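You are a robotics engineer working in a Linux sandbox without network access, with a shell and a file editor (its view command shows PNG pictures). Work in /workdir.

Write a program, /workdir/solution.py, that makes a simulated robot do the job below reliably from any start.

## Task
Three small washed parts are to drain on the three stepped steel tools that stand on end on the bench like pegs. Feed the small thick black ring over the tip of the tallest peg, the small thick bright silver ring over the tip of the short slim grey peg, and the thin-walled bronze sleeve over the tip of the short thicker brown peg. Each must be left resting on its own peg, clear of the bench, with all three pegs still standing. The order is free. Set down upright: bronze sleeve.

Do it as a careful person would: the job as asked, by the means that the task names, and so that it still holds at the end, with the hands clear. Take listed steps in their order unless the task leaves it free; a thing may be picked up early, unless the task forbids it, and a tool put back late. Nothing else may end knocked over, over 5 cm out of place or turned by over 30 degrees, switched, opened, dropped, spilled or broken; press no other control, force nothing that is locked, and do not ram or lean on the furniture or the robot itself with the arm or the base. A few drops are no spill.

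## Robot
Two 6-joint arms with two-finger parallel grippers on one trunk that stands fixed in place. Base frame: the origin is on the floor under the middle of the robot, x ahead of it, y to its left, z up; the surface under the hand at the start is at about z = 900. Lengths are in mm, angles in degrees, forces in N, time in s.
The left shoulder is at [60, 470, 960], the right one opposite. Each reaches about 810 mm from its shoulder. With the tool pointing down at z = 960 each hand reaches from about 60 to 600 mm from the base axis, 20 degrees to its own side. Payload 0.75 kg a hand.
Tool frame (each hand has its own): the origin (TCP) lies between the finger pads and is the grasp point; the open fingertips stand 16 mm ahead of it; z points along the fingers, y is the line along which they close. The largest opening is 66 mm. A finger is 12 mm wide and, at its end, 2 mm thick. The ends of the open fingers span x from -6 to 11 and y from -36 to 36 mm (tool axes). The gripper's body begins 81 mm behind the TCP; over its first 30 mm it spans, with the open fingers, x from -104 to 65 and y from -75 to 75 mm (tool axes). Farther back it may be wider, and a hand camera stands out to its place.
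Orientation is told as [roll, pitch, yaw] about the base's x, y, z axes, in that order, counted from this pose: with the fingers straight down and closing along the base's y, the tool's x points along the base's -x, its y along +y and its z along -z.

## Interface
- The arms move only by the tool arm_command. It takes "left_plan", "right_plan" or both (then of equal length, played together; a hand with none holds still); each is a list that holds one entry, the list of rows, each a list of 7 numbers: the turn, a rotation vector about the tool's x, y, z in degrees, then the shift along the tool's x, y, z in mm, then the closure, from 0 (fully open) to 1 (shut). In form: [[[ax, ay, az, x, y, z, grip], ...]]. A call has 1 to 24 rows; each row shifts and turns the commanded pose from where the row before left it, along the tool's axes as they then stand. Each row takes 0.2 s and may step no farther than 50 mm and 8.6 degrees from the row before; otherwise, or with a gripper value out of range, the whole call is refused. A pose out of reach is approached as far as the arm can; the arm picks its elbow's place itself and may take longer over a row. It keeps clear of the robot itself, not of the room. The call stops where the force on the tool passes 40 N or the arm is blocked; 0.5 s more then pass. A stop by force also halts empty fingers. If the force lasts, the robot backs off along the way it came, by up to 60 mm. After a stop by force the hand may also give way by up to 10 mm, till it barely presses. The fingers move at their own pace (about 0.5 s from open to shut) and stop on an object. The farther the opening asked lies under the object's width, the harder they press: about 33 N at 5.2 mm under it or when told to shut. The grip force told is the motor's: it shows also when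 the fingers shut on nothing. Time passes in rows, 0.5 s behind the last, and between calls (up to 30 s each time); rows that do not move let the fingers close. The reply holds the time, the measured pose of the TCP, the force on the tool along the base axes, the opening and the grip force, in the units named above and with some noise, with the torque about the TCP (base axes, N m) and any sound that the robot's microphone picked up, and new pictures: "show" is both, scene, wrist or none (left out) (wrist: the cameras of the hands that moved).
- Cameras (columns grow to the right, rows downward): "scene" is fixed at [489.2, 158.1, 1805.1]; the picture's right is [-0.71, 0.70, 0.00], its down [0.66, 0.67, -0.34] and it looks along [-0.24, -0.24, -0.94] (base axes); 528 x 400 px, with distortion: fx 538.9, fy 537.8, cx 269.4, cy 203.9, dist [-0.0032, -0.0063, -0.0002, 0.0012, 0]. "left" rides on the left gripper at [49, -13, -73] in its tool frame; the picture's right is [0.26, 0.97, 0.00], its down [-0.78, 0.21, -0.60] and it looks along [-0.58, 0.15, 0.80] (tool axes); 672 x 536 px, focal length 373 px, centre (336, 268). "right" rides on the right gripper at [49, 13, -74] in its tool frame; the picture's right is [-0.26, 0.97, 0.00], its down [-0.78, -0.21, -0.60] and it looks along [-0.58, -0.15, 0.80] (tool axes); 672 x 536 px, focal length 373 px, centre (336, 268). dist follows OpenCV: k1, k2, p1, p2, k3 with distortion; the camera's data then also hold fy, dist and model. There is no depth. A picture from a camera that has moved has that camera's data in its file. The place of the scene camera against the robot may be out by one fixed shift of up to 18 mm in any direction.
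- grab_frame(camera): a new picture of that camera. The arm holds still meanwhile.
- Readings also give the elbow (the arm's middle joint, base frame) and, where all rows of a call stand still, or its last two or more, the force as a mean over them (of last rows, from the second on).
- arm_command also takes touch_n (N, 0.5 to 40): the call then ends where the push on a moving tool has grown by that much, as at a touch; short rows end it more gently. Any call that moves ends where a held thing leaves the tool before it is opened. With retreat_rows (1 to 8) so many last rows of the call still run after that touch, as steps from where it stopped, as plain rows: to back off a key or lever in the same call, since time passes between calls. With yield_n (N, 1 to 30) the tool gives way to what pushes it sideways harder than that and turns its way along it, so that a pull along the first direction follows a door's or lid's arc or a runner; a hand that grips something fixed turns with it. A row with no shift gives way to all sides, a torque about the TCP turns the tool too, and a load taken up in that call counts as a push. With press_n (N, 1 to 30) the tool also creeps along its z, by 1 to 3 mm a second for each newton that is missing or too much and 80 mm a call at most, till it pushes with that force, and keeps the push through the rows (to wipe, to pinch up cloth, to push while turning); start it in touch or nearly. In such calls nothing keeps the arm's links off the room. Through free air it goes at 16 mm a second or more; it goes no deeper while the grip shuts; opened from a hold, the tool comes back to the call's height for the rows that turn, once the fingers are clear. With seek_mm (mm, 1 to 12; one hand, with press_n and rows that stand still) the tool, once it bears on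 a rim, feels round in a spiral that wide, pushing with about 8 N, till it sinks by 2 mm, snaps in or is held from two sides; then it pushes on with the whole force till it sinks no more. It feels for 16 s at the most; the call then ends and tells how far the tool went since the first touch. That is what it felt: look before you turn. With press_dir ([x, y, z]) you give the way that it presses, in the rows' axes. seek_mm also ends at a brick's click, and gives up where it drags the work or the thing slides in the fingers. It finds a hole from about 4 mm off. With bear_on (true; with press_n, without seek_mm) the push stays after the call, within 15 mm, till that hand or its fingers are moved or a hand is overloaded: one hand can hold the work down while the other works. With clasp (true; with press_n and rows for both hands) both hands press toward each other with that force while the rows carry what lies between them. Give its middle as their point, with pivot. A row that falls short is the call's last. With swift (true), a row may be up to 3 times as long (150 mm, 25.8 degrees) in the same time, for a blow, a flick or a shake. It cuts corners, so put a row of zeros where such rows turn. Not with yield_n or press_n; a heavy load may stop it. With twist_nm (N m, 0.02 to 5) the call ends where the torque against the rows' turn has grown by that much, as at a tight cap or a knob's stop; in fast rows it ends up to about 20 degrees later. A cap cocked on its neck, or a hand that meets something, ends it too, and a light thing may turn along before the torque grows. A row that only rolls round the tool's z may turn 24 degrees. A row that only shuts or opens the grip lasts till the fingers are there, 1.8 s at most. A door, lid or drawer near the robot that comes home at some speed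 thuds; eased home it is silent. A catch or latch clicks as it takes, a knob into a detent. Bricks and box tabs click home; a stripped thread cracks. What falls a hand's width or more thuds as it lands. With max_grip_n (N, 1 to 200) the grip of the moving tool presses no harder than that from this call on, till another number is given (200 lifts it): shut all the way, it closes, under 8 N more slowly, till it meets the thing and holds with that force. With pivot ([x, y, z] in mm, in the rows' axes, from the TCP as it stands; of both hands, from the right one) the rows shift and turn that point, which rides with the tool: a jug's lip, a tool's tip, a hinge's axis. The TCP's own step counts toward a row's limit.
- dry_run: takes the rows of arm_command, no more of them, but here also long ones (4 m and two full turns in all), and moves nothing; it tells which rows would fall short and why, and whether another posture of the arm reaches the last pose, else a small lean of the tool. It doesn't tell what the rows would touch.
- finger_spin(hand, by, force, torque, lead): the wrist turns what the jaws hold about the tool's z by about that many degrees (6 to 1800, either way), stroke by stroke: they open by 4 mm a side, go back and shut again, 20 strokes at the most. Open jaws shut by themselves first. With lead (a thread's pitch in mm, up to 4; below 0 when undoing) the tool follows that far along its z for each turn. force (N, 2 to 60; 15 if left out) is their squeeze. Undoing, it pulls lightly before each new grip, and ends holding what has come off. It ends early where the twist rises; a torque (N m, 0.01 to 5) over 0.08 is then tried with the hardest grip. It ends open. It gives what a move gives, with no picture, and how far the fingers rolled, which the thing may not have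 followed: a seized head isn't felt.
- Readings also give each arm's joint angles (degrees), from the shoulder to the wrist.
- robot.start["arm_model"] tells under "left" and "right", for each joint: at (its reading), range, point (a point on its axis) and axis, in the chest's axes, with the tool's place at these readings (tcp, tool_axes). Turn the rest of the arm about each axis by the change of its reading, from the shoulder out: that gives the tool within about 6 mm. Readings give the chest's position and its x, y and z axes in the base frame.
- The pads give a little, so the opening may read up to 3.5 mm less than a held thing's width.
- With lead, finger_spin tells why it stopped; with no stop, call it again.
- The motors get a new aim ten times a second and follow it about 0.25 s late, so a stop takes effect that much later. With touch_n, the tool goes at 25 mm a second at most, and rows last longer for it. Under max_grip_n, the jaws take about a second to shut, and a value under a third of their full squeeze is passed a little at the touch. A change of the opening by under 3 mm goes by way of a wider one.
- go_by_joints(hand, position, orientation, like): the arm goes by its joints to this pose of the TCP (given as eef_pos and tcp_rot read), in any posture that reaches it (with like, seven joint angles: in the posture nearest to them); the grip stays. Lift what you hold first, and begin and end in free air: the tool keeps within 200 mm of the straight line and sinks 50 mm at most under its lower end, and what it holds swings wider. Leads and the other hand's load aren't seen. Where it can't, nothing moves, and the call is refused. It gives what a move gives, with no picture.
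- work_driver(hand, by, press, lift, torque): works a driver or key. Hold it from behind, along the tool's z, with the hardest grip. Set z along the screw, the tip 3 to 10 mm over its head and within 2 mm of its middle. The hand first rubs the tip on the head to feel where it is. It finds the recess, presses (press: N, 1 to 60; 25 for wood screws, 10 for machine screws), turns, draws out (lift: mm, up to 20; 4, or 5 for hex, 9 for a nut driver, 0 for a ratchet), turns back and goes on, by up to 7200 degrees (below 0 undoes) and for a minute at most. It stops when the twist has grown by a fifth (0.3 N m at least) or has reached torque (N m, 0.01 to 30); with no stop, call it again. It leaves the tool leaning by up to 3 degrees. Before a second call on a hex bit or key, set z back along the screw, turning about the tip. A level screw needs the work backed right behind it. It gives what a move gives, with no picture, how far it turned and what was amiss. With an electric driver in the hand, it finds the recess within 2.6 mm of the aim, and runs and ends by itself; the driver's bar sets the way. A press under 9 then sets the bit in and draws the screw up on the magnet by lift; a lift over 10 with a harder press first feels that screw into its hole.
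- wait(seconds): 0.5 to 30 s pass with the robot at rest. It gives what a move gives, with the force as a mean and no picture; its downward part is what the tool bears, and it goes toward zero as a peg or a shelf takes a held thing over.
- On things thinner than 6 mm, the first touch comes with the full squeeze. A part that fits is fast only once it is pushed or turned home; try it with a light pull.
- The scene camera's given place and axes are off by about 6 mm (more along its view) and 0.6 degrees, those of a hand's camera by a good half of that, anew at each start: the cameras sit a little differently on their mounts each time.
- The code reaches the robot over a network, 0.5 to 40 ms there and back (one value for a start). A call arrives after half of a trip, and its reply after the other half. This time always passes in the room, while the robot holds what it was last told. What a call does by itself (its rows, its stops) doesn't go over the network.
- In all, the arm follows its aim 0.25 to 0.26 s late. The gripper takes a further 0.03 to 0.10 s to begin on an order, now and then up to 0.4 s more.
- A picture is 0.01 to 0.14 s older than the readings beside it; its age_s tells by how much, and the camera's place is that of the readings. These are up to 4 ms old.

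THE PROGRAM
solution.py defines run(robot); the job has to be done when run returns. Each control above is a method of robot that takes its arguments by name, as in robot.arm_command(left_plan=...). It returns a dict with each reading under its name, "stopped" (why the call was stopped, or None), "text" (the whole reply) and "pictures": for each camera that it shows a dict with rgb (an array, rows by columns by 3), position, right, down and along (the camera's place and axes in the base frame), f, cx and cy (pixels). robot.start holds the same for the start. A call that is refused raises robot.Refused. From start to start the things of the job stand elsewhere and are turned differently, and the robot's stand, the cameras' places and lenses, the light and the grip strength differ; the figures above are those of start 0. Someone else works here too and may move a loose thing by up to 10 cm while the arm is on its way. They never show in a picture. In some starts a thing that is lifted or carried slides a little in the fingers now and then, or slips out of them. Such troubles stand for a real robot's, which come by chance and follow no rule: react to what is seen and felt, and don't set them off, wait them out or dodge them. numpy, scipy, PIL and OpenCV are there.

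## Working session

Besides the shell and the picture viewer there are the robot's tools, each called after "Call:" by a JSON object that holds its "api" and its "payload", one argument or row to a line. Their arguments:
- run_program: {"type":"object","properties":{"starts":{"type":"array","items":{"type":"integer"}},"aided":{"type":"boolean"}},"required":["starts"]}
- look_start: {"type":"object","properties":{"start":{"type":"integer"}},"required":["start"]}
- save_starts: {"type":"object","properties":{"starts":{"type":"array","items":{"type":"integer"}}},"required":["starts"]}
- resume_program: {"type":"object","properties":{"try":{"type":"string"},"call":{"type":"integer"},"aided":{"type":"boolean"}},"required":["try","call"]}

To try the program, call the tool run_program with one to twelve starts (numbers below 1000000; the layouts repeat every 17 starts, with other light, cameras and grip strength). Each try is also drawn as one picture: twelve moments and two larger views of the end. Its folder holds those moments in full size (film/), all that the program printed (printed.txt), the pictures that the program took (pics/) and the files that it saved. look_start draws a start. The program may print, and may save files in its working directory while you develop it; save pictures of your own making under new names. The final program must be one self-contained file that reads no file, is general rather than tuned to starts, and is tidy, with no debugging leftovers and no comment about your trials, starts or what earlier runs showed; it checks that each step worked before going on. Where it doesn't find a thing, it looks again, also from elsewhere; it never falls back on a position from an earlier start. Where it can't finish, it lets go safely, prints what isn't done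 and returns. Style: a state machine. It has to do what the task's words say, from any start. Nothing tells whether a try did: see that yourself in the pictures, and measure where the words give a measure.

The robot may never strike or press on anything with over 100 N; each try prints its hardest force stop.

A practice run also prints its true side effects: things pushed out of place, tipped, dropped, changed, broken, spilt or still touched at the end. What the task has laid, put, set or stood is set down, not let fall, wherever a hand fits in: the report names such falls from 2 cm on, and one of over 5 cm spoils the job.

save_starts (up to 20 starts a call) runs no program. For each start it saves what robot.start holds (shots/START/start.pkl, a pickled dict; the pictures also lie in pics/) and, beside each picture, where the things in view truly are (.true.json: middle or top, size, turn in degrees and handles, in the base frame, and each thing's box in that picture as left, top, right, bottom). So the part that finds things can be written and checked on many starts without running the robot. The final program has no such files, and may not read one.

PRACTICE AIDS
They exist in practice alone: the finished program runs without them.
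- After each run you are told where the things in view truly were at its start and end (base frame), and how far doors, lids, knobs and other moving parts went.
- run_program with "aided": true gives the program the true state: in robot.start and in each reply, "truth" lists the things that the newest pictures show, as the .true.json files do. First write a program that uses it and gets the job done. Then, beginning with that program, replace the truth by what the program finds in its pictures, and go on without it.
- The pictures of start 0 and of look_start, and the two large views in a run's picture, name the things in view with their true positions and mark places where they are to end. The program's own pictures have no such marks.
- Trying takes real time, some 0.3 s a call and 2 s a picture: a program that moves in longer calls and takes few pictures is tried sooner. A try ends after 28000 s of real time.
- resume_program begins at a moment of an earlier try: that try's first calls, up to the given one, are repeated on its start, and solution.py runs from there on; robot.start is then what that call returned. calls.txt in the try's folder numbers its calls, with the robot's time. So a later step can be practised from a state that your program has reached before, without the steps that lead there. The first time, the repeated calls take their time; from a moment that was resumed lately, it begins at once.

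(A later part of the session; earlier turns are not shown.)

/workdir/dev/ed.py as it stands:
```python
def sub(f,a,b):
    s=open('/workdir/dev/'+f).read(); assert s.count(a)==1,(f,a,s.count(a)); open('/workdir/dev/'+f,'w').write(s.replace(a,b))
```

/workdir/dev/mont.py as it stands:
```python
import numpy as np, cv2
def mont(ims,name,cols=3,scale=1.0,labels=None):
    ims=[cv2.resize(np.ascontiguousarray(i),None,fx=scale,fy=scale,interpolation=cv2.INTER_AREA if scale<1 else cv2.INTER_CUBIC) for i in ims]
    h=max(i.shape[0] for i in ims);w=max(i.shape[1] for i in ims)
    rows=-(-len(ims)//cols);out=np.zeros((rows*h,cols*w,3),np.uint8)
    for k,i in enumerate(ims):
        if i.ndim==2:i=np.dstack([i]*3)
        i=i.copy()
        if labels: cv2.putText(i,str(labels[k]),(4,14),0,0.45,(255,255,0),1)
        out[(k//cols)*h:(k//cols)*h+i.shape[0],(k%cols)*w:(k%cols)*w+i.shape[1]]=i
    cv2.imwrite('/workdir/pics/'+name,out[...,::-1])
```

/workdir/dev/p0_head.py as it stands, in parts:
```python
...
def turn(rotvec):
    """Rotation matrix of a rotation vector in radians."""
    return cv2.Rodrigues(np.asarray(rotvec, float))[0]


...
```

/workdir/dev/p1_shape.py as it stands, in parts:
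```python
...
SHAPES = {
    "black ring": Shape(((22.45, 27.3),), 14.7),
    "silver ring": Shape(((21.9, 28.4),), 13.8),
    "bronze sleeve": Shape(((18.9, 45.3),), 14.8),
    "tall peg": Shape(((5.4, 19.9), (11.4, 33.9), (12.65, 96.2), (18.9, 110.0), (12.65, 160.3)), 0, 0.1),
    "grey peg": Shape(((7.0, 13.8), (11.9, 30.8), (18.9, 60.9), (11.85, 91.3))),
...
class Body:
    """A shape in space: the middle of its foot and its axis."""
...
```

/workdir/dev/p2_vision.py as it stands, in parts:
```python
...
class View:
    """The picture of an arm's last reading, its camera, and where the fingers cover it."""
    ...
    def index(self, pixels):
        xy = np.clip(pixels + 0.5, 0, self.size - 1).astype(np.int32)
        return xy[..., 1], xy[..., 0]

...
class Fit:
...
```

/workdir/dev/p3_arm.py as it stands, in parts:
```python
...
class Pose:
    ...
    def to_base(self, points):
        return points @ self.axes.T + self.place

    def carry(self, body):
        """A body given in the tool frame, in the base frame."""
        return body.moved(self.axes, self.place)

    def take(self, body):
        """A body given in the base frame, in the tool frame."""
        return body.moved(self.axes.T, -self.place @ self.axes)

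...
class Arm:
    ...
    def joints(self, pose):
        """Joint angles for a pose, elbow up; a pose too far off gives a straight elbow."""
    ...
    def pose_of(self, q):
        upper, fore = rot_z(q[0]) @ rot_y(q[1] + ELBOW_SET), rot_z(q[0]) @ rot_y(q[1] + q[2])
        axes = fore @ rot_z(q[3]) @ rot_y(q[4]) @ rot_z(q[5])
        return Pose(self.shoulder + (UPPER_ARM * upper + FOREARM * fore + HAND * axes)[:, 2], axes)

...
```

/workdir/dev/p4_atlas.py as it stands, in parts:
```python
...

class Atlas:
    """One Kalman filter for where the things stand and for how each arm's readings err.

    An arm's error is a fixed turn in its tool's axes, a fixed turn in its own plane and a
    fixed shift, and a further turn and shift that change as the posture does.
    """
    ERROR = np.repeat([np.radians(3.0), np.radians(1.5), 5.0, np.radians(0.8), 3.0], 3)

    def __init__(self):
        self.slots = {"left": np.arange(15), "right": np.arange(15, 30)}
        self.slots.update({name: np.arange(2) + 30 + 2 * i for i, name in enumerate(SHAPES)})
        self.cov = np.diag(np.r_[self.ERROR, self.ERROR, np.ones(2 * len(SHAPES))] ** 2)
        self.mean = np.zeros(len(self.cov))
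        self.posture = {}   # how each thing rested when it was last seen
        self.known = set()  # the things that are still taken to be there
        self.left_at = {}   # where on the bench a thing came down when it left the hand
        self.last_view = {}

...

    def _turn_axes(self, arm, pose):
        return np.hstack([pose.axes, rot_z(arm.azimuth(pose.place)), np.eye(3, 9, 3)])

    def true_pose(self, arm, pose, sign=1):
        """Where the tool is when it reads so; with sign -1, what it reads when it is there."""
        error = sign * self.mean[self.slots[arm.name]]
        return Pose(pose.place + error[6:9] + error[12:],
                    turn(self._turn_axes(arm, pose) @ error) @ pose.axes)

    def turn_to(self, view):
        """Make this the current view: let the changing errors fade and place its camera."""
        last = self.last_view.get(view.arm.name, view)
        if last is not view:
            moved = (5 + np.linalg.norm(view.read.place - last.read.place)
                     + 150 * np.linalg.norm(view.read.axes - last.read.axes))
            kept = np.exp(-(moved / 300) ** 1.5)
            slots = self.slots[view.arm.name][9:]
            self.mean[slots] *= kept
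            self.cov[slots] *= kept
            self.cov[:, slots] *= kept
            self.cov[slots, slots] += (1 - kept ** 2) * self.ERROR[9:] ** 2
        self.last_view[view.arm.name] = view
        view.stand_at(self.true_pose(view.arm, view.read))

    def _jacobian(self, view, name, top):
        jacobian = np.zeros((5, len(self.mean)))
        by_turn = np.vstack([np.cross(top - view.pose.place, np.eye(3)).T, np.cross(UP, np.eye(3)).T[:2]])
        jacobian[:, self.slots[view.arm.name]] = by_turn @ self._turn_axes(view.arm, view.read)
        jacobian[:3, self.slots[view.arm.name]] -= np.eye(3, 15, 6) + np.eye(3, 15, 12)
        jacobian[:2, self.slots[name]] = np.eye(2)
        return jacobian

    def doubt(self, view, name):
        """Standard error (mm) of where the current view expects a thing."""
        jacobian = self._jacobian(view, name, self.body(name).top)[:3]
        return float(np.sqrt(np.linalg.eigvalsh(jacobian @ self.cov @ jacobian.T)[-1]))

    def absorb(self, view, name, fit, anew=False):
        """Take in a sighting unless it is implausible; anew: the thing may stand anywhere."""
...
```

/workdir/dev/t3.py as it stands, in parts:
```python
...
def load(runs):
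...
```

```bash
cd /workdir/dev; cat p1_shape.py p2_vision.py
```

```text
# ------------------------------------------------------------------ shapes

BEVEL = 0.8


@dataclass(frozen=True)
class Shape:
    """A turned thing."""
    steps: tuple        # (radius, height of the step's top), from the foot up
    bore: float = 0.0   # radius
    slope: float = 0.0  # of its axis when it lies on its side

    @property
    def height(self):
        return self.steps[-1][1]

    @property
    def radius(self):
        return max(r for r, _ in self.steps)

    @property
    def cylinders(self):
        """Rows of (radius, low, high): each step's flank, then each step within its bevels."""
        radius, high = np.array(self.steps).T
        plain = np.column_stack([radius, np.r_[0, high[:-1]], high])
        return np.vstack([plain + [0, BEVEL, -BEVEL], plain - [BEVEL, 0, 0]])


SHAPES = {
    "black ring": Shape(((22.45, 27.3),), 14.7),
    "silver ring": Shape(((21.9, 28.4),), 13.8),
    "bronze sleeve": Shape(((18.9, 45.3),), 14.8),
    "tall peg": Shape(((5.4, 19.9), (11.4, 33.9), (12.65, 96.2), (18.9, 110.0), (12.65, 160.3)), 0, 0.1),
    "grey peg": Shape(((7.0, 13.8), (11.9, 30.8), (18.9, 60.9), (11.85, 91.3))),
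    "brown peg": Shape(((16.4, 30.2), (23.45, 50.0), (16.35, 71.9), (11.8, 93.4))),
}
PEG_OF = {"black ring": "tall peg", "silver ring": "grey peg", "bronze sleeve": "brown peg"}
SHADE = {"black ring": -1, "silver ring": 1}  # darker or brighter than the bench


@dataclass
class Body:
    """A shape in space: the middle of its foot and its axis."""
    shape: Shape
    foot: np.ndarray
    axis: np.ndarray = field(default_factory=UP.copy)

    def at(self, height):
        return self.foot + height * self.axis

    @property
    def top(self):
        return self.at(self.shape.height)

    @property
    def middle(self):
        return self.at(self.shape.height / 2)

    @property
    def upright(self):
        return self.axis[2] > 0.7

    def moved(self, rotation, shift):
        return Body(self.shape, rotation @ self.foot + shift, rotation @ self.axis)

    def shifted(self, shift):
        return Body(self.shape, self.foot + shift, self.axis)

    def turned(self, rotation, about):
        return self.moved(rotation, about - rotation @ about)

    def flipped(self):
        return Body(self.shape, self.top, -self.axis)

    def hides(self, points, eye, grow=0.0):
        """Which points the body, grown by a margin, hides from the eye."""
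        start, ray = points - self.foot, eye - points
        z, dz = start @ self.axis, ray @ self.axis
        dz = np.where(np.abs(dz) < 1e-6, 1e-6, dz)
        start, ray = start - np.outer(z, self.axis), ray - np.outer(dz, self.axis)
        a, b, c = (ray * ray).sum(1) + 1e-9, (start * ray).sum(1), (start * start).sum(1)
        radius, low, high = self.shape.cylinders.T[..., None]
        t = np.clip([(low - grow - z) / dz, (high + grow - z) / dz], 0, 1)
        near = np.clip(-b / a, t.min(0), t.max(0))
        hit = (t[0] != t[1]) & ((a * near + 2 * b) * near + c < (radius + grow) ** 2)
        if self.shape.bore:
            bore = self.shape.bore + self.shape.radius - radius
            hit &= ((a * t + 2 * b) * t + c).max(0) > (bore - grow) ** 2
        return hit.any(0)

    def outline(self, eye, spacing):
        """The edges that show from the eye: points, tangents, and half widths of the bevels."""
        toward = eye - self.foot
        toward = toward - (toward @ self.axis) * self.axis + 1e-6
        distance = np.linalg.norm(toward)
        frame = np.array([toward / distance, np.cross(self.axis, toward / distance), self.axis])
        rows, low = [], 0.0
        for radius, high in self.shape.steps:
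            walls = [(radius, -BEVEL)] + ([(self.shape.bore, BEVEL)] if self.shape.bore else [])
            for (r, dr), (z, dz) in itertools.product(walls, [(low, BEVEL), (high, -BEVEL)]):
                a = np.linspace(-np.pi, np.pi, max(6, int(2 * np.pi * r / spacing)), endpoint=False)
                out = np.column_stack([np.cos(a), np.sin(a), 0 * a])
                rows.append(np.stack([r * out + (z + dz) * UP, (r + dr) * out + z * UP,
                                      out[:, [1, 0, 2]] * [-1, 1, 0]], 1))
            if distance > radius + 1:
                sight = unit(eye - self.at(high)) @ self.axis
                count = max(1, round((high - low) * np.sqrt(1 - sight ** 2) / spacing))
                rise = np.outer(np.linspace(low + BEVEL, high - BEVEL, 2 * count + 1)[1::2], UP)
                x = radius ** 2 / distance
                for y in np.sqrt(radius ** 2 - x ** 2) * np.array([1, -1]):
                    rows.append(np.stack([rise + [x, y, 0], rise + [x, y, 0], 0 * rise + UP], 1))
            low = high
        rows = np.vstack(rows) @ frame
        ends = rows[:, :2] + self.foot
        shown = ~self.hides(ends.reshape(-1, 3), eye, -0.02).reshape(-1, 2, 1)
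        ends = np.where(shown, ends, ends[:, ::-1])
        keep = shown.any((1, 2))
        return ends[keep].mean(1), rows[keep, 2], (ends[keep, 1] - ends[keep, 0]) / 2



def settled(body):
    """The body brought to rest on the bench, on end or on its side, its top over the same point."""
    shape = body.shape
    axis = UP if body.upright else unit(np.r_[unit(body.axis[:2]), shape.slope])
    radius, low, _ = shape.cylinders.T
    height = (radius * np.hypot(*axis[:2]) - low * axis[2]).max()
    return Body(shape, np.r_[(body.top - shape.height * axis)[:2], BENCH + height], axis)


def postures(shape, fallen):
    """The ways in which a shape may rest on the bench."""
    azimuths = range(0, 180, 15) if shape.bore else range(0, 360, 9)
    axes = [UP] + [heading(azimuth) for azimuth in azimuths if fallen]
    return [settled(Body(shape, np.zeros(3), axis)) for axis in axes]

# ------------------------------------------------------------------ vision

# Corners of a finger in the tool frame, with y counted outward from its pad.
FINGER = np.array([(1, 0, 16), (9.5, 0, 16), (9.5, 2, 16), (-6, 0, 0), (-27, 8, -50),
                   (-30, 10, -62), (25, 18, -46), (25, 8, -46), (20, 25, -55), (-30, 28, -62)])
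SIGHT = 560.0  # a hand camera tells the things apart up to this distance


class View:
    """The picture of an arm's last reading, its camera, and where the fingers cover it."""

    def __init__(self, arm):
        picture = arm.reading["pictures"][arm.name]
        self.arm = arm
        self.read = self.pose = arm.pose
        self.rgb = np.asarray(picture["rgb"], np.uint8)
        self.eye = np.array(picture["position"], float)
        u, _, vt = np.linalg.svd([picture["right"], picture["down"], picture["along"]])
        self.axes = u @ vt
        self.focal = np.array([picture["f"], picture.get("fy", picture["f"])])
        self.centre = np.array([picture["cx"], picture["cy"]]) - 0.5
        self.size = np.array(self.rgb.shape[1::-1])
        self.free = np.ones(self.rgb.shape[:2], np.uint8)
        self.free[:3] = self.free[-3:] = self.free[:, :3] = self.free[:, -3:] = 0
        for side in (1, -1):
            self.cover(self.pose.to_base((FINGER + [0, arm.opening / 2, 0]) * [1, side, 1]), 12)
        tone = 100 * np.log(self.rgb.astype(np.float32) + 30)
        mix = np.float32([[0.33, 0.34, 0.33], [0.35, 0, -0.35], [0.17, -0.34, 0.17]])
        self.tone = cv2.GaussianBlur(cv2.transform(tone, mix), (0, 0), 0.6)
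        self._grain = {}

    def stand_at(self, pose):
        """Put the camera where it is when the tool has this pose."""
        rotation = pose.axes @ self.pose.axes.T
        self.eye = rotation @ (self.eye - self.pose.place) + pose.place
        self.axes = self.axes @ rotation.T
        self.pose = pose

    def project(self, points):
        local = (points - self.eye) @ self.axes.T
        return local[..., :2] / np.maximum(local[..., 2:], 1.0) * self.focal + self.centre

    def pixel_size(self, point):
        """Millimetres to a pixel at this point."""
        return max((point - self.eye) @ self.axes[2], 30.0) / self.focal[0]

    def index(self, pixels):
        xy = np.clip(pixels + 0.5, 0, self.size - 1).astype(np.int32)
        return xy[..., 1], xy[..., 0]

    def shows(self, points):
        return self.free[self.index(self.project(points))] > 0

    def cover(self, corners, margin):
        hull = cv2.convexHull(np.clip(self.project(corners), -9000, 9000).astype(np.int32))
        cv2.fillConvexPoly(self.free, hull, 0)
        cv2.polylines(self.free, [hull], True, 0, 2 * margin)

    def grain(self, blur):
        """The direction of the edges as a field of doubled angles, in complex numbers."""
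        if blur not in self._grain:
            tone = cv2.GaussianBlur(self.tone, (0, 0), 0.6 * blur)
            tone = tone - 0.8 * cv2.GaussianBlur(self.tone, (0, 0), 2.5 * blur)
            gx = cv2.Sobel(tone, cv2.CV_32F, 1, 0, scale=blur / 8)
            gy = cv2.Sobel(tone, cv2.CV_32F, 0, 1, scale=blur / 8)
            xx, yy, xy = (np.einsum("ijk,ijk->ij", a, b) for a, b in ((gx, gx), (gy, gy), (gx, gy)))
            doubled = np.dstack([xx - yy, 2 * xy]) * (self.free / (xx + yy + 1.5))[..., None]
            self._grain[blur] = cv2.GaussianBlur(doubled, (0, 0), 0.6 * blur).view(np.complex64)[..., 0]
        return self._grain[blur]

    def edges_of(self, body, spacing, blockers=()):
        """A body's unhidden outline points, their normals and half widths in the picture."""
        points, tangents, bevels = body.outline(self.eye, spacing)
        keep = np.ones(len(points), bool)
        for other, margin in blockers:
            keep &= ~other.hides(points, self.eye, margin)
        pixels = self.project(points)
        normals = unit((self.project(points + 0.1 * tangents) - pixels)[:, ::-1] * [1, -1] + 1e-9)
        band = np.abs(((self.project(points + bevels) - pixels) * normals).sum(1))
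        return points[keep], normals[keep], band[keep], len(points)

    def share_shown(self, body, blockers=()):
        points, _, _, total = self.edges_of(body, 5.0, blockers)
        return self.shows(points).sum() / total

    def brightness(self, ring):
        """Log ratio of a ring's top face to what lies around it; 0 where the view can't tell."""
        if not 12 < angle_between(unit(self.eye - ring.top), ring.axis) < 62:
            return 0.0
        a = np.linspace(0, 2 * np.pi, 48)
        circle = np.column_stack([np.cos(a), np.sin(a)]) @ across(ring.axis)
        levels = []
        for points in (ring.top + circle * (ring.shape.radius + ring.shape.bore) / 2, ring.foot + 55 * circle):
            points = points[self.shows(points)]
            if len(points) < 16:
                return 0.0
            levels.append(np.median(self.rgb[self.index(self.project(points))].mean(1)) + 1)
        return float(np.log(levels[0] / levels[1]))

    def warmth(self, body):
        """How much redder than blue a body is, as a log ratio against the whole picture."""
        inside = body.middle + 5.0 * np.array(list(itertools.product(range(-2, 3), repeat=3)))
        red_over_blue = self.tone[..., 1] / 35
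        return float(np.median(red_over_blue[self.index(self.project(inside))]) - np.median(red_over_blue))

    def edge_offsets(self, pixels, normals, reach):
        """For each pixel the offset along its normal to the best edge nearby, and its clarity."""
        half = int(2.5 * reach) + 3
        steps = np.arange(-half, half + 1)
        line = pixels[:, None] + steps[:, None] * normals[:, None]
        sideways = (normals[:, ::-1] * [1, -1])[:, None]
        profile = sum(cv2.remap(self.tone, (line + k * sideways).astype(np.float32), None,
                                cv2.INTER_LINEAR, borderMode=cv2.BORDER_REPLICATE)
                      for k in (-2.4, -1.2, 0, 1.2, 2.4)) / 5
        slope = (profile[:, 2:] - profile[:, :-2]) / 2
        power = np.linalg.norm(slope, axis=2)
        before, here, after = power[:, :-2], power[:, 1:-1], power[:, 2:]
        peak = (here >= before) & (here > after)
        offset = steps[2:-2] + np.clip((after - before) / (4 * here - 2 * (before + after) + 1e-6), -0.5, 0.5)
        clarity = peak * here ** 2 / (here ** 2 + 1.5)
        best = np.argmax(clarity * here ** 0.25 * np.exp(-0.5 * (offset / reach) ** 2), axis=1)
        rows = np.arange(len(pixels))
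        return offset[rows, best], clarity[rows, best]


@dataclass
class Fit:
    body: Body
    score: float = 0.0         # how well the outline lies on and runs along edges, up to 1
    shown: float = 0.0         # share of the outline that is in view
    spread: np.ndarray = None  # covariance of the body's top and axis


def fit_body(view, guess, blockers=(), slack=15.0, tilt=3.0, reach=5.0):
    """Draw a body onto the picture's edges; slack (mm) and tilt (degrees) rate the guess."""
    height = guess.shape.height
    pixel = view.pixel_size(guess.top)
    hinges = across(guess.axis)
    prior = np.diag(1 / np.array([slack] * 3 + [np.radians(tilt)] * 2) ** 2)
    change, body = np.zeros(5), guess
    for width in np.repeat(np.geomspace(reach, 1.2, 5), 2):
        points, normals, band, total = view.edges_of(body, max(3 * pixel, 1.2), blockers)
        shown = view.shows(points)
        if shown.sum() < 15:
            return Fit(guess)
        points, normals, band = points[shown], normals[shown], band[shown]
        pixels = view.project(points)
        offset, clarity = view.edge_offsets(pixels, normals, max(width, 0.5 / pixel))
        by_shift = np.stack([((view.project(points + 0.1 * e) - pixels) * normals).sum(1) * 10
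                             for e in np.eye(3)], 1)
        jacobian = np.hstack([by_shift, np.cross(points - body.top, by_shift) @ hinges.T])
        offset -= np.clip(offset, -band, band)
        agree = clarity / (1 + (offset / (0.7 * width)) ** 2)
        weighted = jacobian.T * (agree / (4 * width ** 2 + 8 * band ** 2))
        information = weighted @ jacobian + prior
        change += np.linalg.solve(information, weighted @ offset - prior @ change)
        axis = turn(change[3:] @ hinges) @ guess.axis
        body = Body(guess.shape, guess.top + change[:3] - height * axis, axis)
    to_axis = np.eye(6, 5)
    to_axis[3:, 3:] = np.cross(hinges, body.axis).T
    # Every direction of the outline counts alike, so that parallel lines can't pass for a body.
    doubled = (normals[:, 0] - 1j * normals[:, 1]) ** 2
    support = (agree + (view.grain(1.0)[view.index(pixels)] * doubled).real) / 2
    alike = np.exp(4 * (np.outer(doubled, doubled.conj()).real - 1)).mean(1)
    return Fit(body, float(np.average(support, weights=1 / (alike + 0.03))), len(points) / total,
               to_axis @ np.linalg.inv(information) @ to_axis.T)


def match(view, body, shifts, blur, blockers=()):
    """How well the body's outline runs along the picture's edges at each of these shifts."""
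    points, normals, _, total = view.edges_of(body, 4.5, blockers)
    if not len(points):
        return np.zeros(len(shifts))
    index = view.index(view.project(points + shifts[:, None]))
    doubled = (normals[:, 0] - 1j * normals[:, 1]) ** 2
    if not body.upright:
        doubled = 1.2 * (doubled - doubled.mean())  # so that parallel lines can't pass for its flanks
    shown = np.maximum(view.free[index].sum(1), 0.3 * total)
    return (view.grain(blur)[index] @ doubled).real / np.sqrt(shown * total)


def peaks(places, scores, apart, count):
    """Indices of the best scores whose places lie apart."""
    scores, found = scores.copy(), []
    while len(found) < count and scores.max() > 0.05:
        found.append(int(scores.argmax()))
        scores[np.linalg.norm(places - places[found[-1]], axis=1) < apart] = 0
    return found


def locate(view, guess, radius, blockers=(), tilt=3.0):
    """Find a body within a radius (mm) of where it is guessed to be."""
    sight = unit(guess.middle - view.eye)
    frame = np.vstack([across(sight), sight])
    pixel = view.pixel_size(guess.middle)
    step = max(1.2, 2 * pixel)
    flat, deep = (np.arange(-(radius // s), radius // s + 1) * s for s in (step, 6 * step))
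    shifts = np.array(list(itertools.product(flat, flat, deep)))
    shifts = shifts[np.hypot(shifts[:, 0], shifts[:, 1]) <= radius]
    scores = match(view, guess, shifts @ frame, 2.5 if pixel < 0.45 else 1.5, blockers)
    starts = [np.zeros(3)] + [shifts[i] @ frame for i in peaks(shifts * [1, 1, 0.3], scores, 3 * step, 4)]
    fits = [fit_body(view, guess.shifted(s), blockers, radius, tilt) for s in starts]
    return max(fits, key=lambda f: f.score * f.shown ** 0.25)


def between_pads(body):
    """Whether the fingers could be holding a body that has this place in the tool frame."""
    x, y, z = body.at(np.clip(-body.foot @ body.axis, 0, body.shape.height))
    return np.hypot(x - 3, z - 3) < 16 and abs(y) < 10 and abs(body.axis[1]) < 0.1


def polished(view, fit):
    """The best of the fits that start beside this one; a near rim easily locks onto its neighbour."""
    body, hinge, starts = fit.body, view.pose.axes[:, 1], []
    for sign in (1, -1):
        sight = sign * unit(body.middle - view.eye)
        starts += [body.shifted(3 * sight), body.shifted(2 * np.cross(sight, hinge)),
                   body.turned(turn(0.07 * sign * hinge), body.middle)]
    fits = [fit_body(view, start, slack=4.0, tilt=4.0, reach=2.5) for start in starts]
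    best = max(fits, key=lambda f: f.score)
    return polished(view, best) if best.score > fit.score + 0.02 else fit


def locate_held(view, held):
    """Find the thing in the fingers, which may have slid and turned along the pads."""
    tool = view.pose
    guess = tool.carry(held)
    fit = polished(view, fit_body(view, guess, slack=4.0, tilt=4.0, reach=8.0))
    needed = fit.score + 0.06
    for degrees in sorted(range(-90, 91, 10), key=abs):
        if fit.score > 0.68 - abs(degrees) / 600:
            break
        turned = guess.turned(turn(np.radians(degrees) * tool.axes[:, 1]), tool.place)
        other = locate(view, turned.shifted(-8 * UP), 24.0, tilt=8.0)
        if other.score > needed and other.shown > 0.4 and between_pads(tool.take(other.body)):
            fit = polished(view, other)
            needed = fit.score
    return fit


def nearness(places, last):
    """From 1 where a thing was last, if it has been seen, down to 0 far from there."""
    return 0.0 if last is None else np.exp(-((places - last)[..., :2] ** 2).sum(-1) / 120 ** 2)


def sweep(view, models, blockers=(), last=None):
    """Fits of a thing, in any of these postures, at its likeliest places anywhere on the bench."""
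    places, scores, bodies = [], [], []
    grid = np.array(list(itertools.product(np.arange(-30, 31, 3), repeat=2)))
    tiles = itertools.product(*(range(30, size + 30, 63) for size in view.size))
    for tile, model in itertools.product(tiles, models):
        pixels = grid + tile
        rays = np.column_stack([(pixels - view.centre) / view.focal, np.ones(len(grid))]) @ view.axes
        middles = view.eye + rays * (model.middle[2] - view.eye[2]) / np.minimum(rays[:, 2:], -1e-3)
        middles = middles[(view.free[view.index(pixels)] > 0) & (np.abs(middles[:, 0] - 440) < 320)
                          & (np.linalg.norm(middles - view.eye, axis=1) < SIGHT)]
        if len(middles):
            centre = middles.mean(0)
            places.append(middles)
            scores.append(match(view, model.shifted(centre - model.middle), middles - centre, 2.0))
            bodies += [model] * len(middles)
    if not places:
        return []
    places = np.vstack(places)
    scores = np.concatenate(scores) * (1 + 0.6 * nearness(places, last))
    for other, _ in blockers:
        scores[np.linalg.norm((places - other.middle)[:, :2], axis=1) < 20] = 0
    poses = np.hstack([places, [40 * body.axis for body in bodies]])
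    return [fit_body(view, bodies[i].shifted(places[i] - bodies[i].middle), blockers, 25.0, 5.0)
            for i in peaks(poses, scores, 12.0, min(3 + 2 * len(models), 30))]
```

```bash
cd /workdir/dev; cat p5_plan.py dbg.py util.py rep.sh; cat t25.py; ls /workdir /workdir/runs 2>/dev/null | head -100
```

```text
# ------------------------------------------------------------------ planning

# The open hand as boxes in the tool frame: least and greatest (x, |y|, z).
HAND_BOXES = np.array([
    [(-1, 33, 6), (11, 38, 16)], [(-9, 33, -6), (14, 43, 6)], [(-16, 33, -22), (19, 50, -6)],
    [(-24, 35, -40), (25, 58, -22)], [(-31, 38, -78), (31, 64, -40)],    # fingers
    [(-28, 0, -105), (33, 77, -78)],                                     # rail
    [(33, 0, -104), (66, 28, -78)], [(-124, 0, -165), (-25, 26, -100)],  # cameras
    [(-42, 0, -240), (35, 40, -105)]], float)                            # wrist
# Where the point to be gripped lies in the tool frame as the hand closes in on it.
CLOSING_IN = np.array([(15, 0, 135), (18, 0, 70), (12, 0, 32), (4, 0, 3)])
HOVER = 28.0
LEANS = range(0, 49, 4)
BEST_LEAN = 28.0
RIGHTING_LEANS = (55, 48, 40, 32, 24, -10, -20, -28, -35, -40)  # grips that can stand up what lies


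def grip_point(body):
    """The middle of the widest step; on a part somewhat higher, to keep the fingers off its seat."""
    _, low, high = max(body.shape.cylinders, key=lambda cylinder: cylinder[0])
    return body.at((low + high) / 2 + (5.5 if body.shape.bore else 0))


def seat_height(peg):
    return peg.shape.steps[-2][1]


def cloud(bodies):
    """Points on the bodies, each taken as wide below as it is anywhere above."""
    a = np.linspace(0, 2 * np.pi, 14, endpoint=False)
    points = [np.zeros((1, 3))]
    for body in bodies:
        steps = body.shape.steps
        circle = np.column_stack([np.cos(a), np.sin(a)]) @ across(body.axis)
        for z in np.r_[np.arange(4, body.shape.height - 4, 11), [top for _, top in steps[-3:]]]:
            points.append(body.at(z) + circle * max(radius for radius, top in steps if top >= z))
    return np.vstack(points)


def clearance(pose, points, held=None):
    """Least distance from the hand, and what it holds, to the points."""
    local = (points - pose.place) @ pose.axes
    folded = np.column_stack([local[:, 0], np.abs(local[:, 1]), local[:, 2]])[:, None]
    outside = np.maximum(np.maximum(HAND_BOXES[:, 0] - folded, folded - HAND_BOXES[:, 1]), 0)
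    least = np.sqrt((outside ** 2).sum(2).min())
    if held:
        along = (local - held.middle) @ held.axis
        out = np.linalg.norm(local - held.middle - np.outer(along, held.axis), axis=1)
        beyond = np.maximum([np.abs(along) - held.shape.height / 2, out - held.shape.radius], 0)
        least = min(least, np.hypot(*beyond).min())
    return least


def headroom(pose):
    """Height of the hand's body over the bench."""
    boxes = HAND_BOXES[HAND_BOXES[:, 0, 1] == 0]
    rise = pose.axes[2] * [1, -np.sign(pose.axes[2, 1]), 1]
    return pose.place[2] - BENCH + (boxes * rise).min(1).sum(1).min()


def closing_in(body, axes):
    """The poses on the way to gripping a thing."""
    return [Pose(grip_point(body) - axes @ point, axes) for point in CLOSING_IN]


def holding_upright(held, axes, foot):
    """The pose nearest to these axes that holds a thing upright with its foot at this place."""
    axes = swing(axes @ held.axis, UP) @ axes
    return Pose(foot - axes @ held.foot, axes)


def tipped(held, degrees):
    """The held thing as if it were turned in the fingers, its top toward the wrist."""
    return held.turned(rot_y(degrees * np.sign(held.axis[0])), held.middle)


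def safe_tilts(shape):
    """Tilts from which a thing that touches the bench settles on its foot when it is let go."""
    return np.arange(0, np.degrees(np.arctan2(2 * shape.steps[0][0], shape.height)) / 2, 9.5)


def putting(held, axes, seat, depth):
    """The poses for lowering a held thing by a depth onto a seat, and for leaving it there."""
    hover, down = (holding_upright(held, axes, seat + z * UP) for z in (depth + HOVER, 0))
    return [hover, down, closing_in(down.carry(held), down.axes)[1]]


def awkwardness(arm, poses, points):
    """A cost that grows as the poses near the arm's limits, the bench or the points."""
    strain = max(arm.strain(pose) for pose in poses)
    if strain == np.inf:
        return strain
    room = min(min(clearance(pose, points), headroom(pose)) for pose in poses)
    return 4 * strain + (np.inf if room < 4 else (max(22 - room, 0) / 6) ** 2)


def best_side(arm, place, lean, poses_for, points):
    """Cost and tool axes of the best side from which to work at a place with this lean."""
    best = (np.inf, None)
    for aside in sorted(np.arange(-150, 151, 10), key=abs):
        cost = (aside / 70) ** 2
        if cost >= best[0]:
            break
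        axes = leaning(arm.azimuth(place) + aside, lean)
        best = min(best, (cost + awkwardness(arm, poses_for(axes), points), axes), key=by_cost)
    return best


def best_putting(arm, held, seat, depth, points):
    lean = np.degrees(np.arctan2(-held.axis[0], -held.axis[2]))
    return best_side(arm, seat, lean, lambda axes: putting(held, axes, seat, depth), points)


def grips(arm, body, points):
    """Ways to grip a thing: cost, tool axes, and the thing with its top where that is to be."""
    if body.upright:
        for lean in LEANS:
            cost, axes = best_side(arm, body.foot, lean, lambda a: closing_in(body, a), points)
            yield cost + ((lean - BEST_LEAN) / 12) ** 2, axes, body
        return
    for lying in [body, body.flipped()] if body.shape.bore else [body]:
        for lean in RIGHTING_LEANS:
            x, y, _ = lying.axis if lean < 0 else -lying.axis
            axes = leaning(np.degrees(np.arctan2(y, x)), lean)
            yield awkwardness(arm, closing_in(lying, axes), points), axes, lying


def raised(arm, pose, z):
    """The pose lifted to a height and, where need be, drawn in or leaned out to stay in reach."""
    azimuth = arm.azimuth(pose.place)
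    for inward, lean in sorted(itertools.product(range(0, 161, 20), range(-40, 41, 5)),
                               key=lambda change: change[0] + 4 * abs(change[1])):
        axes = rot_z(azimuth) @ rot_y(-lean) @ rot_z(-azimuth) @ pose.axes
        lifted = Pose(pose.place - inward * heading(azimuth), axes).at_height(max(z, pose.place[2]))
        if arm.strain(lifted) < np.inf:
            return lifted
    return pose


def route(arm, start, goal, bodies, held, floor):
    """A way to the goal that keeps clear of the bodies and carries a load where a fall harms least."""
    points = cloud(bodies)
    pegs = [body.foot for body in bodies if not body.shape.bore]
    xs = [start.place[0]] + [body.foot[0] for body in bodies]
    climbs = [goal]
    if held:
        around = [goal.shifted(r * heading(a)) for r in (90, 140) for a in range(0, 360, 30)]
        climbs += [start] + [pose for pose in around if min(xs) - 20 < pose.place[0] < max(xs) + 20]

    def hazard(pose):
        """What a slip would risk here, by the height, the pegs and the bench's near edge."""
        distances = [level_distance(pose.place, peg) for peg in pegs] + [pose.place[0] - min(xs) + 50]
        near = np.exp(-(np.maximum(distances, 0) / 70) ** 2).sum()
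        return (pose.place[2] - BENCH - 40) / 100 * (1 + 4 * near if held else 0.1)

    best = (np.inf, None)
    for z, climb in itertools.product(floor + np.arange(0, 211, 30), climbs):
        high = max(z, goal.place[2] + 10)
        low_start, low_end = raised(arm, start, z), raised(arm, climb.at_height(z), z)
        if not held:
            low_end = raised(arm, goal, z)
        high_start, high_end = raised(arm, climb, high), raised(arm, goal, high)
        if max(arm.strain(low_end), arm.strain(high_start)) == np.inf:
            continue
        across_bench = (arm.leg(low_start, low_end) + arm.leg(low_end, high_start)
                        + arm.leg(high_start, high_end))
        way = start.way_to(low_start, 25.0) + across_bench + high_end.way_to(goal, 25.0)
        cost = sum(map(hazard, way)) + 8 * min(max(map(arm.strain, way)), 5)
        if cost < best[0]:
            room = min(min(clearance(pose, points, held), pose.place[2] - floor + 34)
                       for pose in [low_start] + across_bench)
            best = min(best, (cost + max(32 - room, 0) ** 2, way), key=by_cost)
    if best[1] is None:
        raise Blocked("no way leads there")
    return best[1]


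import pickle, time as _time
_F=open('dbg.txt','w');_LOG=[];_T0=_time.time();_CAP=1100;_T={}
def DBG(*a):
    with np.printoptions(precision=1,suppress=True,linewidth=200): print(len(_LOG),*a,file=_F,flush=True)
class _Spy:
    def __init__(s,r): s._r=r
    def __getattr__(s,n): return getattr(s._r,n)
    def go_by_joints(s,**k):
        o=s._r.go_by_joints(**k);_LOG.append((k,o));return o
    def arm_command(s,**k):
        if _time.time()-_T0>_CAP: raise SystemExit('dev time cap')
        o=s._r.arm_command(**k);_LOG.append((k,o))
        if o['stopped'] or 'heard' in o['text'] or 'out of reach' in o['text']: DBG('REPLY',o['stopped'],[l for l in o['text'].split('\n') if 'heard' in l or 'reach' in l])
        if o.get('truth') and o.get('pictures'):
            T={t['name']:t for t in o['truth']};_T.update(T)
            for a,b in (('dark spacer','stepped mandrel'),('steel spacer','puller collet'),('bronze bush','bush driver')):
                if a in T and b in _T and T[a]['centre'][2]>935 and o[list(o['pictures'])[0]+'_width']<55:
                    d=np.subtract(_T[b]['centre'],T[a]['centre'])[:2]
                    if abs(d).max()<20 and np.linalg.norm(np.subtract(o[list(o['pictures'])[0]+'_eef_pos'],T[a]['centre']))<45: DBG('   TRUE',a,'gap',T[a]['foot_top_z'][0]-_T[b]['foot_top_z'][1],d,'tilt',T[a]['tilt'],_T[b]['tilt'])
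        return o
_run=run
def run(robot):
    t=_time.time()
    try: _run(_Spy(robot))
    finally:
        pickle.dump((robot.start,_LOG),open('log.pkl','wb'));print('real',round(_time.time()-t),'cpu',round(_time.process_time()))
import sys,pickle,time,json,glob
from mont import mont
import os
def DBG(*a):
    if os.environ.get("V"): print(*a)
for _f in sorted(glob.glob('/workdir/dev/p[0-9]_*.py')): exec(compile(open(_f).read(),_f,'exec'))
NAME={'dark spacer':'black ring','stepped mandrel':'tall peg','steel spacer':'silver ring','puller collet':'grey peg','bronze bush':'bronze sleeve','bush driver':'brown peg'}
def rpy(a): return Rotation.from_euler('xyz',a,degrees=True).as_matrix()@np.diag([-1.,1,-1])
def hview(o,h):
    v=View(o['pictures'][h]);R=rpy(o[h+'_tcp_rot']);p=np.array(o[h+'_eef_pos'])
    for s in (1,-1): v.cover(((FINGER+[0,o[h+'_width']/2,0])*[1,s,1])@R.T+p,12)
    return v
def truth(o):
    return {NAME[t['name']]:Body(SHAPES[NAME[t['name']]],np.array([*t['centre'][:2],t['foot_top_z'][0]])) for t in o if t['name'] in NAME}
def draw(v,bodies,crop=None,z=1,blockers=(),mask=True):
    im=(255*(v.rgb/255.)**.6).astype('uint8')
    if mask: im[v.free==0]=im[v.free==0]*np.array([.8,.8,1])
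    im=cv2.resize(im,None,fx=z,fy=z,interpolation=cv2.INTER_CUBIC);allp=[]
    for k,b in enumerate(bodies):
        P=v.project(v.edges_of(b,max(5*v.pixel_size(b.top)/z,1),[(o,0) for o in bodies if o is not b and blockers])[0]);P=(P+.5)*z-.5;allp.append(P)
        for x,y in P:
            if 0<=x<im.shape[1]-1 and 0<=y<im.shape[0]-1: im[int(y+.5),int(x+.5)]=[(0,255,0),(255,0,0),(0,255,255),(255,255,0),(255,0,255),(255,255,255)][k%6]
    if crop:
        P=np.vstack(allp);c=np.clip((P.min(0)+P.max(0))/2-crop/2,0,np.array(im.shape[1::-1])-crop).astype(int)
        im=im[c[1]:c[1]+crop,c[0]:c[0]+crop]
    return im
np.set_printoptions(suppress=True,linewidth=200,precision=2)
class FakeRobot:
    def __init__(s,st): s.start=st
def replay(run):
    st,L=pickle.load(open(f'/workdir/runs/{run}/log.pkl','rb'))
    A={h:Arm(FakeRobot(st),h) for h in ('left','right')}
    for i,(k,o) in enumerate(L):
        if 'hand' in k:
            a=A[k['hand']];a.told=Pose(np.array(k['position']),rpy(k['orientation']));a.reading=o;continue
        h='left' if 'left_plan' in k else 'right';a=A[h]
        for r in k[h+'_plan'][0]: a.told=Pose(a.told.place+a.told.axes@np.array(r[3:6]),a.told.axes@turn(np.radians(r[:3])))
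        a.reading=o
        if o['stopped']: a.told=a.pose
        yield i+1,a,k,o
#!/bin/bash
# rep.sh NNN : short story of each try
for d in /workdir/runs/$1_start${2:-*}; do echo "== $(basename $d)"; python3 - $d <<'P'
import sys,re,numpy as np
first=False;out=[];off=[];tilt=0;held=1
for l in open(sys.argv[1]+'/dbg.txt'):
    w=l.split();n=[float(x) for x in re.findall(r'-?\d+\.?\d*',l)]
    if w[1]=='PLAN': out.append('\n  '+' '.join(w[:1]+w[2:]));off=[];tilt=0;held=1
    elif w[1]=='STATE' and w[2] in('survey','recover','set_down','back_off','lower'): out.append(f'{w[2]}@{w[0]}')
    elif w[1]=='STATE' and w[2]=='release' and off:
        o=np.array(off);e=o[(o[:,0]<2.5)&(o[:,0]>-4)]
        out.append(f'[entry {e[:,1].max() if len(e) else -1:.1f} on {o[o[:,0]<2.5,1].max(initial=0):.1f} end {o[-1,0]:.1f} pegtilt {tilt:.0f} held {held}]')
    elif w[1]=='STATE' and w[2]=='align': first=True
    elif w[1]=='offset' and first: first=False;out.append(f'arr({n[1]:.0f},{np.hypot(n[2],n[3]):.0f})')
    elif w[1]=='offset': off.append((n[1],np.hypot(n[2],n[3])))
    elif w[1]=='held': held=min(held,n[1])
    elif w[1]=='TRUE': tilt=max(tilt,n[-1])
    elif w[1]=='MISS': out.append(f'MISS({" ".join(w[2:3]+w[4:])})@{w[0]}')
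    elif w[1]=='adopt' and out and w[-1]=='True': out.append(f'adopt({w[2]} {n[1]} {n[2]:.0f},{n[3]:.0f} {"L" if abs(n[7])<.7 else ""})@{w[0]}')
    elif w[1] in('LAY','SHIFT'): out.append(' '.join(w[1:]))
    elif w[1]=='REPLY': out.append('REPLY('+' '.join(w[4:6]+w[9:12])+')')
print(' '.join(out)[:2500])
P
done
# dataset: sightings in the tool frame with the true places
from util import *
import multiprocessing as mp
cv2.setNumThreads(1)
def one(d):
    run=os.path.basename(d);out=[];last={}
    for i,a,k,o in replay(run):
        if not o.get('pictures') or i>260: continue
        if a.name in last and np.linalg.norm(last[a.name]-a.pose.place)<30: continue
        last[a.name]=a.pose.place
        v=View(a);T=truth([t for t in o['truth'] if t.get('tilt',0) in(0,180)])
        for n,b in T.items():
            bl=[(x,4) for m,x in T.items() if m!=n]
            if abs(b.foot[2]-900)>1.5 or v.share_shown(b,bl)<.6 or np.linalg.norm(b.middle-v.eye)>430: continue
            if any(level_distance(b.foot,x.foot)<20 for x,_ in bl): continue
            f=locate(v,b,12+.08*np.linalg.norm(b.middle-v.eye),(),5.)
            if f.score>.62: out.append((run,i,a.name,a.shoulder,a.joints(a.pose),a.pose.place,a.pose.axes,n,np.r_[b.foot[:2],900+b.shape.height],f.body.top,f.body.axis,f.spread,v.eye,f.score))
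    return out
ds=[d for p in sys.argv[1:] for d in sorted(glob.glob(f'/workdir/runs/{p}_*')) if os.path.exists(d+'/log.pkl')]
R=sum(mp.Pool(2).map(one,ds,1),[]);pickle.dump(R,open('sight.pkl','wb'));print(len(R))
/workdir:
__pycache__
dev
pics
runs
shots
solution.py
start0
tab.py

/workdir/runs:
002_start0
003_start2
004_start1
004_start10
004_start14
004_start8
005_start13
005_start7
006_start0
007_start1
007_start2
007_start3
007_start4
007_start5
007_start8
008_start1
008_start4
008_start8
009_start1
009_start10
009_start11
009_start6
009_start7
009_start9
010_start12
010_start15
010_start16
010_start26
010_start30
010_start6
011_start12
011_start15
011_start16
011_start6
012_start15
012_start16
012_start19
012_start20
013_start15
014_start15
014_start26
014_start9
015_start11
015_start15
015_start20
015_start23
016_start34
016_start35
016_start36
016_start37
016_start38
016_start39
016_start40
016_start41
016_start42
017_start39
017_start43
017_start44
017_start45
017_start46
017_start47
017_start48
017_start49
017_start50
```

```bash
cd /workdir/dev; cp p4_atlas.py old_p4_v1.py.txt; cat > /tmp/e.py <<'E'
import sys;sys.path.insert(0,'/workdir/dev')
from ed import sub
f='p4_atlas.py'
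s=open(f).read()
a=s.index('class Atlas:');b=s.index('        self.mean = np.zeros(len(self.cov))')
s=s[:a]+'''def erring(arm, pose, error):
    """Where the tool is when it reads so and the arm has these errors."""
    offsets, mount, stand, bend, shift = np.split(error, [6, 9, 12, 15])
    pose = arm.pose_of(arm.joints(pose) + offsets)
    return Pose(pose.to_base(mount) + stand + shift, turn(np.radians(bend)) @ pose.axes)


class Atlas:
    """One Kalman filter for where the things stand and for how each arm's readings err.

    An arm errs by an offset in each joint, by a shift of its camera and of its shoulder, and by
    a small turn and shift that change as the posture does.
    """
    ERROR = np.r_[0.9, 0.3, 0.5, 2.6, 1.8, 2.6, 3, 3, 3, 4, 4, 2, 0.35, 0.35, 0.35, 1, 1, 1]

    def __init__(self):
        self.slots = {"left": np.arange(18), "right": np.arange(18, 36)}
        self.slots.update({name: np.arange(2) + 36 + 2 * i for i, name in enumerate(SHAPES)})
        self.cov = np.diag(np.r_[self.ERROR, self.ERROR, np.ones(2 * len(SHAPES))] ** 2)
'''+s[b:]
a=s.index('    def _turn_axes');b=s.index('    def turn_to')
s=s[:a]+'''    def true_pose(self, arm, pose, sign=1):
        """Where the tool is when it reads so; with sign -1, what it reads when it is there."""
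        return erring(arm, pose, sign * self.mean[self.slots[arm.name]])

'''+s[b:]
s=s.replace("self.slots[view.arm.name][9:]","self.slots[view.arm.name][12:]").replace("self.ERROR[9:]","self.ERROR[12:]")
a=s.index('    def _jacobian');b=s.index('    def doubt')
s=s[:a]+'''    def _jacobian(self, view, name, top):
        """How the place and tilt at which a thing is seen depend on the filter's state."""
        slots, local = self.slots[view.arm.name], view.pose.take(Body(SHAPES[name], top))
        jacobian = np.zeros((5, len(self.mean)))
        for slot, step in zip(slots, 0.01 * np.eye(len(slots))):
            moved = erring(view.arm, view.read, self.mean[slots] + step).carry(local)
            jacobian[:, slot] = np.r_[top - moved.foot, -moved.axis[:2]] / 0.01
        jacobian[:2, self.slots[name]] = np.eye(2)
        return jacobian

'''+s[b:]
open(f,'w').write(s)
E
python3 /tmp/e.py
cat > t29.py <<'E'
# replay sightings through an Atlas
from util import *
import types
if len(sys.argv)>1: exec(open(sys.argv[1]).read())
R=pickle.load(open('sight.pkl','rb'));G={}
for r in R: G.setdefault(r[0],[]).append(r)
LOG=[]
def DBG(*a):
    if a[0]=='absorb' and not a[2]: LOG.append((*a[5],a[6]))
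E=[];D=[];t=time.time()
for run,g in G.items():
    at=Atlas();arms={};last={};lv=None
    for _,i,h,sh,q,p,A,n,top,ftop,fax,sp,eye,sc in g:
        if h not in arms: a=Arm.__new__(Arm);a.name=h;a.shoulder=sh;arms[h]=a
        if lv!=i:
            v=View.__new__(View);v.arm=arms[h];v.read=v.pose=Pose(p,A);v.eye=eye;v.axes=np.eye(3);at.turn_to(v);lv=i
        b=v.pose.carry(v.read.take(Body(SHAPES[n],ftop-SHAPES[n].height*fax,fax)))
        anew=n not in last or np.linalg.norm(last[n]-top)>1
        if not anew: D.append((at.doubt(v,n),np.linalg.norm(ftop-eye)))
        at.absorb(v,n,Fit(b,sc,1,sp),anew);last[n]=top
L=np.array(LOG);D=np.array(D);d=np.linalg.norm(L[:,:3],axis=1)
print(len(L),'time',time.time()-t)
for m in (D[:,1]<200,D[:,1]>=200):
    print(m.sum(),'surprise mm',np.percentile(d[m],[50,90,99,100]),'chi',np.percentile(L[m,5],[50,90,99,100]),(L[m,5]>25).sum(),'doubt',np.percentile(D[m,0],[10,50,90,100]))
E
python3 t29.py; python3 t29.py old_p4_v1.py.txt
```

```text
920 time 0.33210110664367676
281 surprise mm [ 1.13  3.32 17.22 46.19] chi [ 0.7   3.4  31.66 90.1 ] 4 doubt [ 1.06  1.68  3.06 12.29]
639 surprise mm [ 3.22 10.6  20.93 62.87] chi [ 1.4   6.32 15.06 52.3 ] 2 doubt [ 1.55  3.46  7.14 19.95]Traceback (most recent call last):
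  File "/workdir/dev/t29.py", line 21, in <module>
    L=np.array(LOG);D=np.array(D);d=np.linalg.norm(L[:,:3],axis=1)
                                                   ~^^^^^^
IndexError: too many indices for array: array is 1-dimensional, but 2 were indexed
```

```bash
cd /workdir/dev; sed -i 's/^if len(sys.argv)>1: exec(open(sys.argv\[1\]).read())/if len(sys.argv)>1: exec(open(sys.argv[1]).read(),globals())/' t29.py; grep -n "absorb" old_p4_v1.py.txt | head; python3 - <<'E'
import sys
sys.argv=['x','old_p4_v1.py.txt']
s=open('/workdir/dev/t29.py').read().replace("L=np.array(LOG)","print(len(LOG),len(D));L=np.array(LOG)")
import os;os.chdir('/workdir/dev');sys.path.insert(0,'.')
exec(s)
E
```

```text
76:    def absorb(self, view, name, fit, anew=False):
92:        DBG('absorb', name, anew, round(fit.score, 2), round(fit.shown, 2), surprise * [1, 1, 1, 57, 57], round(surprise @ weight @ surprise, 1))
920 920
920 time 0.32751989364624023
281 surprise mm [ 1.13  3.32 17.22 46.19] chi [ 0.7   3.4  31.66 90.1 ] 4 doubt [ 1.06  1.68  3.06 12.29]
639 surprise mm [ 3.22 10.6  20.93 62.87] chi [ 1.4   6.32 15.06 52.3 ] 2 doubt [ 1.55  3.46  7.14 19.95]
```

```bash
cd /workdir/dev; head -30 p4_atlas.py; head -12 old_p4_v1.py.txt; python3 t29.py old_p4_v1.py.txt; echo; python3 t29.py
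```

```text
# ------------------------------------------------------------------ map

def erring(arm, pose, error):
    """Where the tool is when it reads so and the arm has these errors."""
    offsets, mount, stand, bend, shift = np.split(error, [6, 9, 12, 15])
    pose = arm.pose_of(arm.joints(pose) + offsets)
    return Pose(pose.to_base(mount) + stand + shift, turn(np.radians(bend)) @ pose.axes)


class Atlas:
    """One Kalman filter for where the things stand and for how each arm's readings err.

    An arm errs by an offset in each joint, by a shift of its camera and of its shoulder, and by
    a small turn and shift that change as the posture does.
    """
    ERROR = np.r_[0.9, 0.3, 0.5, 2.6, 1.8, 2.6, 3, 3, 3, 4, 4, 2, 0.35, 0.35, 0.35, 1, 1, 1]

    def __init__(self):
        self.slots = {"left": np.arange(18), "right": np.arange(18, 36)}
        self.slots.update({name: np.arange(2) + 36 + 2 * i for i, name in enumerate(SHAPES)})
        self.cov = np.diag(np.r_[self.ERROR, self.ERROR, np.ones(2 * len(SHAPES))] ** 2)
        self.mean = np.zeros(len(self.cov))
        self.posture = {}   # how each thing rested when it was last seen
        self.known = set()  # the things that are still taken to be there
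        self.left_at = {}   # where on the bench a thing came down when it left the hand
        self.last_view = {}

    def body(self, name):
        body = self.posture[name]

# ------------------------------------------------------------------ map

class Atlas:
    """One Kalman filter for where the things stand and for how each arm's readings err.

    An arm's error is a fixed turn in its tool's axes, a fixed turn in its own plane and a
    fixed shift, and a further turn and shift that change as the posture does.
    """
    ERROR = np.repeat([np.radians(3.0), np.radians(1.5), 5.0, np.radians(0.8), 3.0], 3)

    def __init__(self):
920 time 0.32840490341186523
281 surprise mm [ 1.13  3.32 17.22 46.19] chi [ 0.7   3.4  31.66 90.1 ] 4 doubt [ 1.06  1.68  3.06 12.29]
639 surprise mm [ 3.22 10.6  20.93 62.87] chi [ 1.4   6.32 15.06 52.3 ] 2 doubt [ 1.55  3.46  7.14 19.95]
Traceback (most recent call last):
  File "/workdir/dev/t29.py", line 21, in <module>
    L=np.array(LOG);D=np.array(D);d=np.linalg.norm(L[:,:3],axis=1)
                                                   ~^^^^^^
IndexError: too many indices for array: array is 1-dimensional, but 2 were indexed
```

```bash
cd /workdir/dev; sed -i 's/^E=\[\];D=\[\];t=time.time()/import util;util.DBG=DBG\nE=[];D=[];t=time.time()/' t29.py; python3 t29.py; cat p4_atlas.py | sed -n 28,110p
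```

```text
920 time 4.186525106430054
281 surprise mm [ 0.55  1.64  8.91 46.5 ] chi [  0.6    2.2   44.64 160.  ] 4 doubt [ 0.63  0.93  1.57 15.07]
639 surprise mm [ 1.7   5.11 19.63 78.63] chi [ 0.8   3.    9.39 82.1 ] 1 doubt [ 1.04  1.83  4.9  23.53]

    def body(self, name):
        body = self.posture[name]
        return body.shifted(np.r_[self.mean[self.slots[name]] - body.top[:2], 0])

    def note(self, name, body):
        """Note where a thing left the hand, as the first place to look for it."""
        slots = self.slots[name]
        self.posture[name] = settled(body)
        self.left_at[name] = np.r_[body.foot[:2], BENCH]
        self.mean[slots] = body.top[:2]
        self.cov[slots] = self.cov[:, slots] = 0
        self.cov[slots, slots] = 5.0 ** 2

    def loosen(self, name):
        """Trust a thing's place less, so that the next sighting decides."""
        self.cov[self.slots[name], self.slots[name]] += 9.0 ** 2

    def true_pose(self, arm, pose, sign=1):
        """Where the tool is when it reads so; with sign -1, what it reads when it is there."""
        return erring(arm, pose, sign * self.mean[self.slots[arm.name]])

    def turn_to(self, view):
        """Make this the current view: let the changing errors fade and place its camera."""
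        last = self.last_view.get(view.arm.name, view)
        if last is not view:
            moved = (5 + np.linalg.norm(view.read.place - last.read.place)
                     + 150 * np.linalg.norm(view.read.axes - last.read.axes))
            kept = np.exp(-(moved / 300) ** 1.5)
            slots = self.slots[view.arm.name][12:]
            self.mean[slots] *= kept
            self.cov[slots] *= kept
            self.cov[:, slots] *= kept
            self.cov[slots, slots] += (1 - kept ** 2) * self.ERROR[12:] ** 2
        self.last_view[view.arm.name] = view
        view.stand_at(self.true_pose(view.arm, view.read))

    def _jacobian(self, view, name, top):
        """How the place and tilt at which a thing is seen depend on the filter's state."""
        slots, local = self.slots[view.arm.name], view.pose.take(Body(SHAPES[name], top))
        jacobian = np.zeros((5, len(self.mean)))
        for slot, step in zip(slots, 0.01 * np.eye(len(slots))):
            moved = erring(view.arm, view.read, self.mean[slots] + step).carry(local)
            jacobian[:, slot] = np.r_[top - moved.foot, -moved.axis[:2]] / 0.01
        jacobian[:2, self.slots[name]] = np.eye(2)
        return jacobian

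    def doubt(self, view, name):
        """Standard error (mm) of where the current view expects a thing."""
        jacobian = self._jacobian(view, name, self.body(name).top)[:3]
        return float(np.sqrt(np.linalg.eigvalsh(jacobian @ self.cov @ jacobian.T)[-1]))

    def absorb(self, view, name, fit, anew=False):
        """Take in a sighting unless it is implausible; anew: the thing may stand anywhere."""
        mean, cov, slots, top = self.mean.copy(), self.cov.copy(), self.slots[name], fit.body.top
        if anew:
            mean[slots] = top[:2]
            cov[slots] = cov[:, slots] = 0
            cov[slots, slots] = 300.0 ** 2
        sight = top - view.eye
        noise = fit.spread[:5, :5] + np.diag([0.1, 0.1, 0.1, np.radians(0.3), np.radians(0.3)]) ** 2
        noise[:3, :3] += 0.004 ** 2 * np.outer(sight, sight) + 0.0015 ** 2 * (sight @ sight) * np.eye(3)
        jacobian = self._jacobian(view, name, top)
        posture = settled(fit.body)
        if not posture.upright:
            noise[3:, 3:] += np.eye(2)
        surprise = np.r_[top - np.r_[mean[slots], posture.top[2]], (fit.body.axis - posture.axis)[:2]]
        weight = np.linalg.inv(jacobian @ cov @ jacobian.T + noise)
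        DBG('absorb', name, anew, round(fit.score, 2), round(fit.shown, 2), surprise * [1, 1, 1, 57, 57], round(surprise @ weight @ surprise, 1))
        if surprise @ weight @ surprise > 25:
            return False
        gain = cov @ jacobian.T @ weight
        self.mean, cov = mean + gain @ surprise, cov - gain @ jacobian @ cov
        self.cov = (cov + cov.T) / 2
        self.posture[name] = posture
        self.known.add(name)
        self.turn_to(view)
        return True
```

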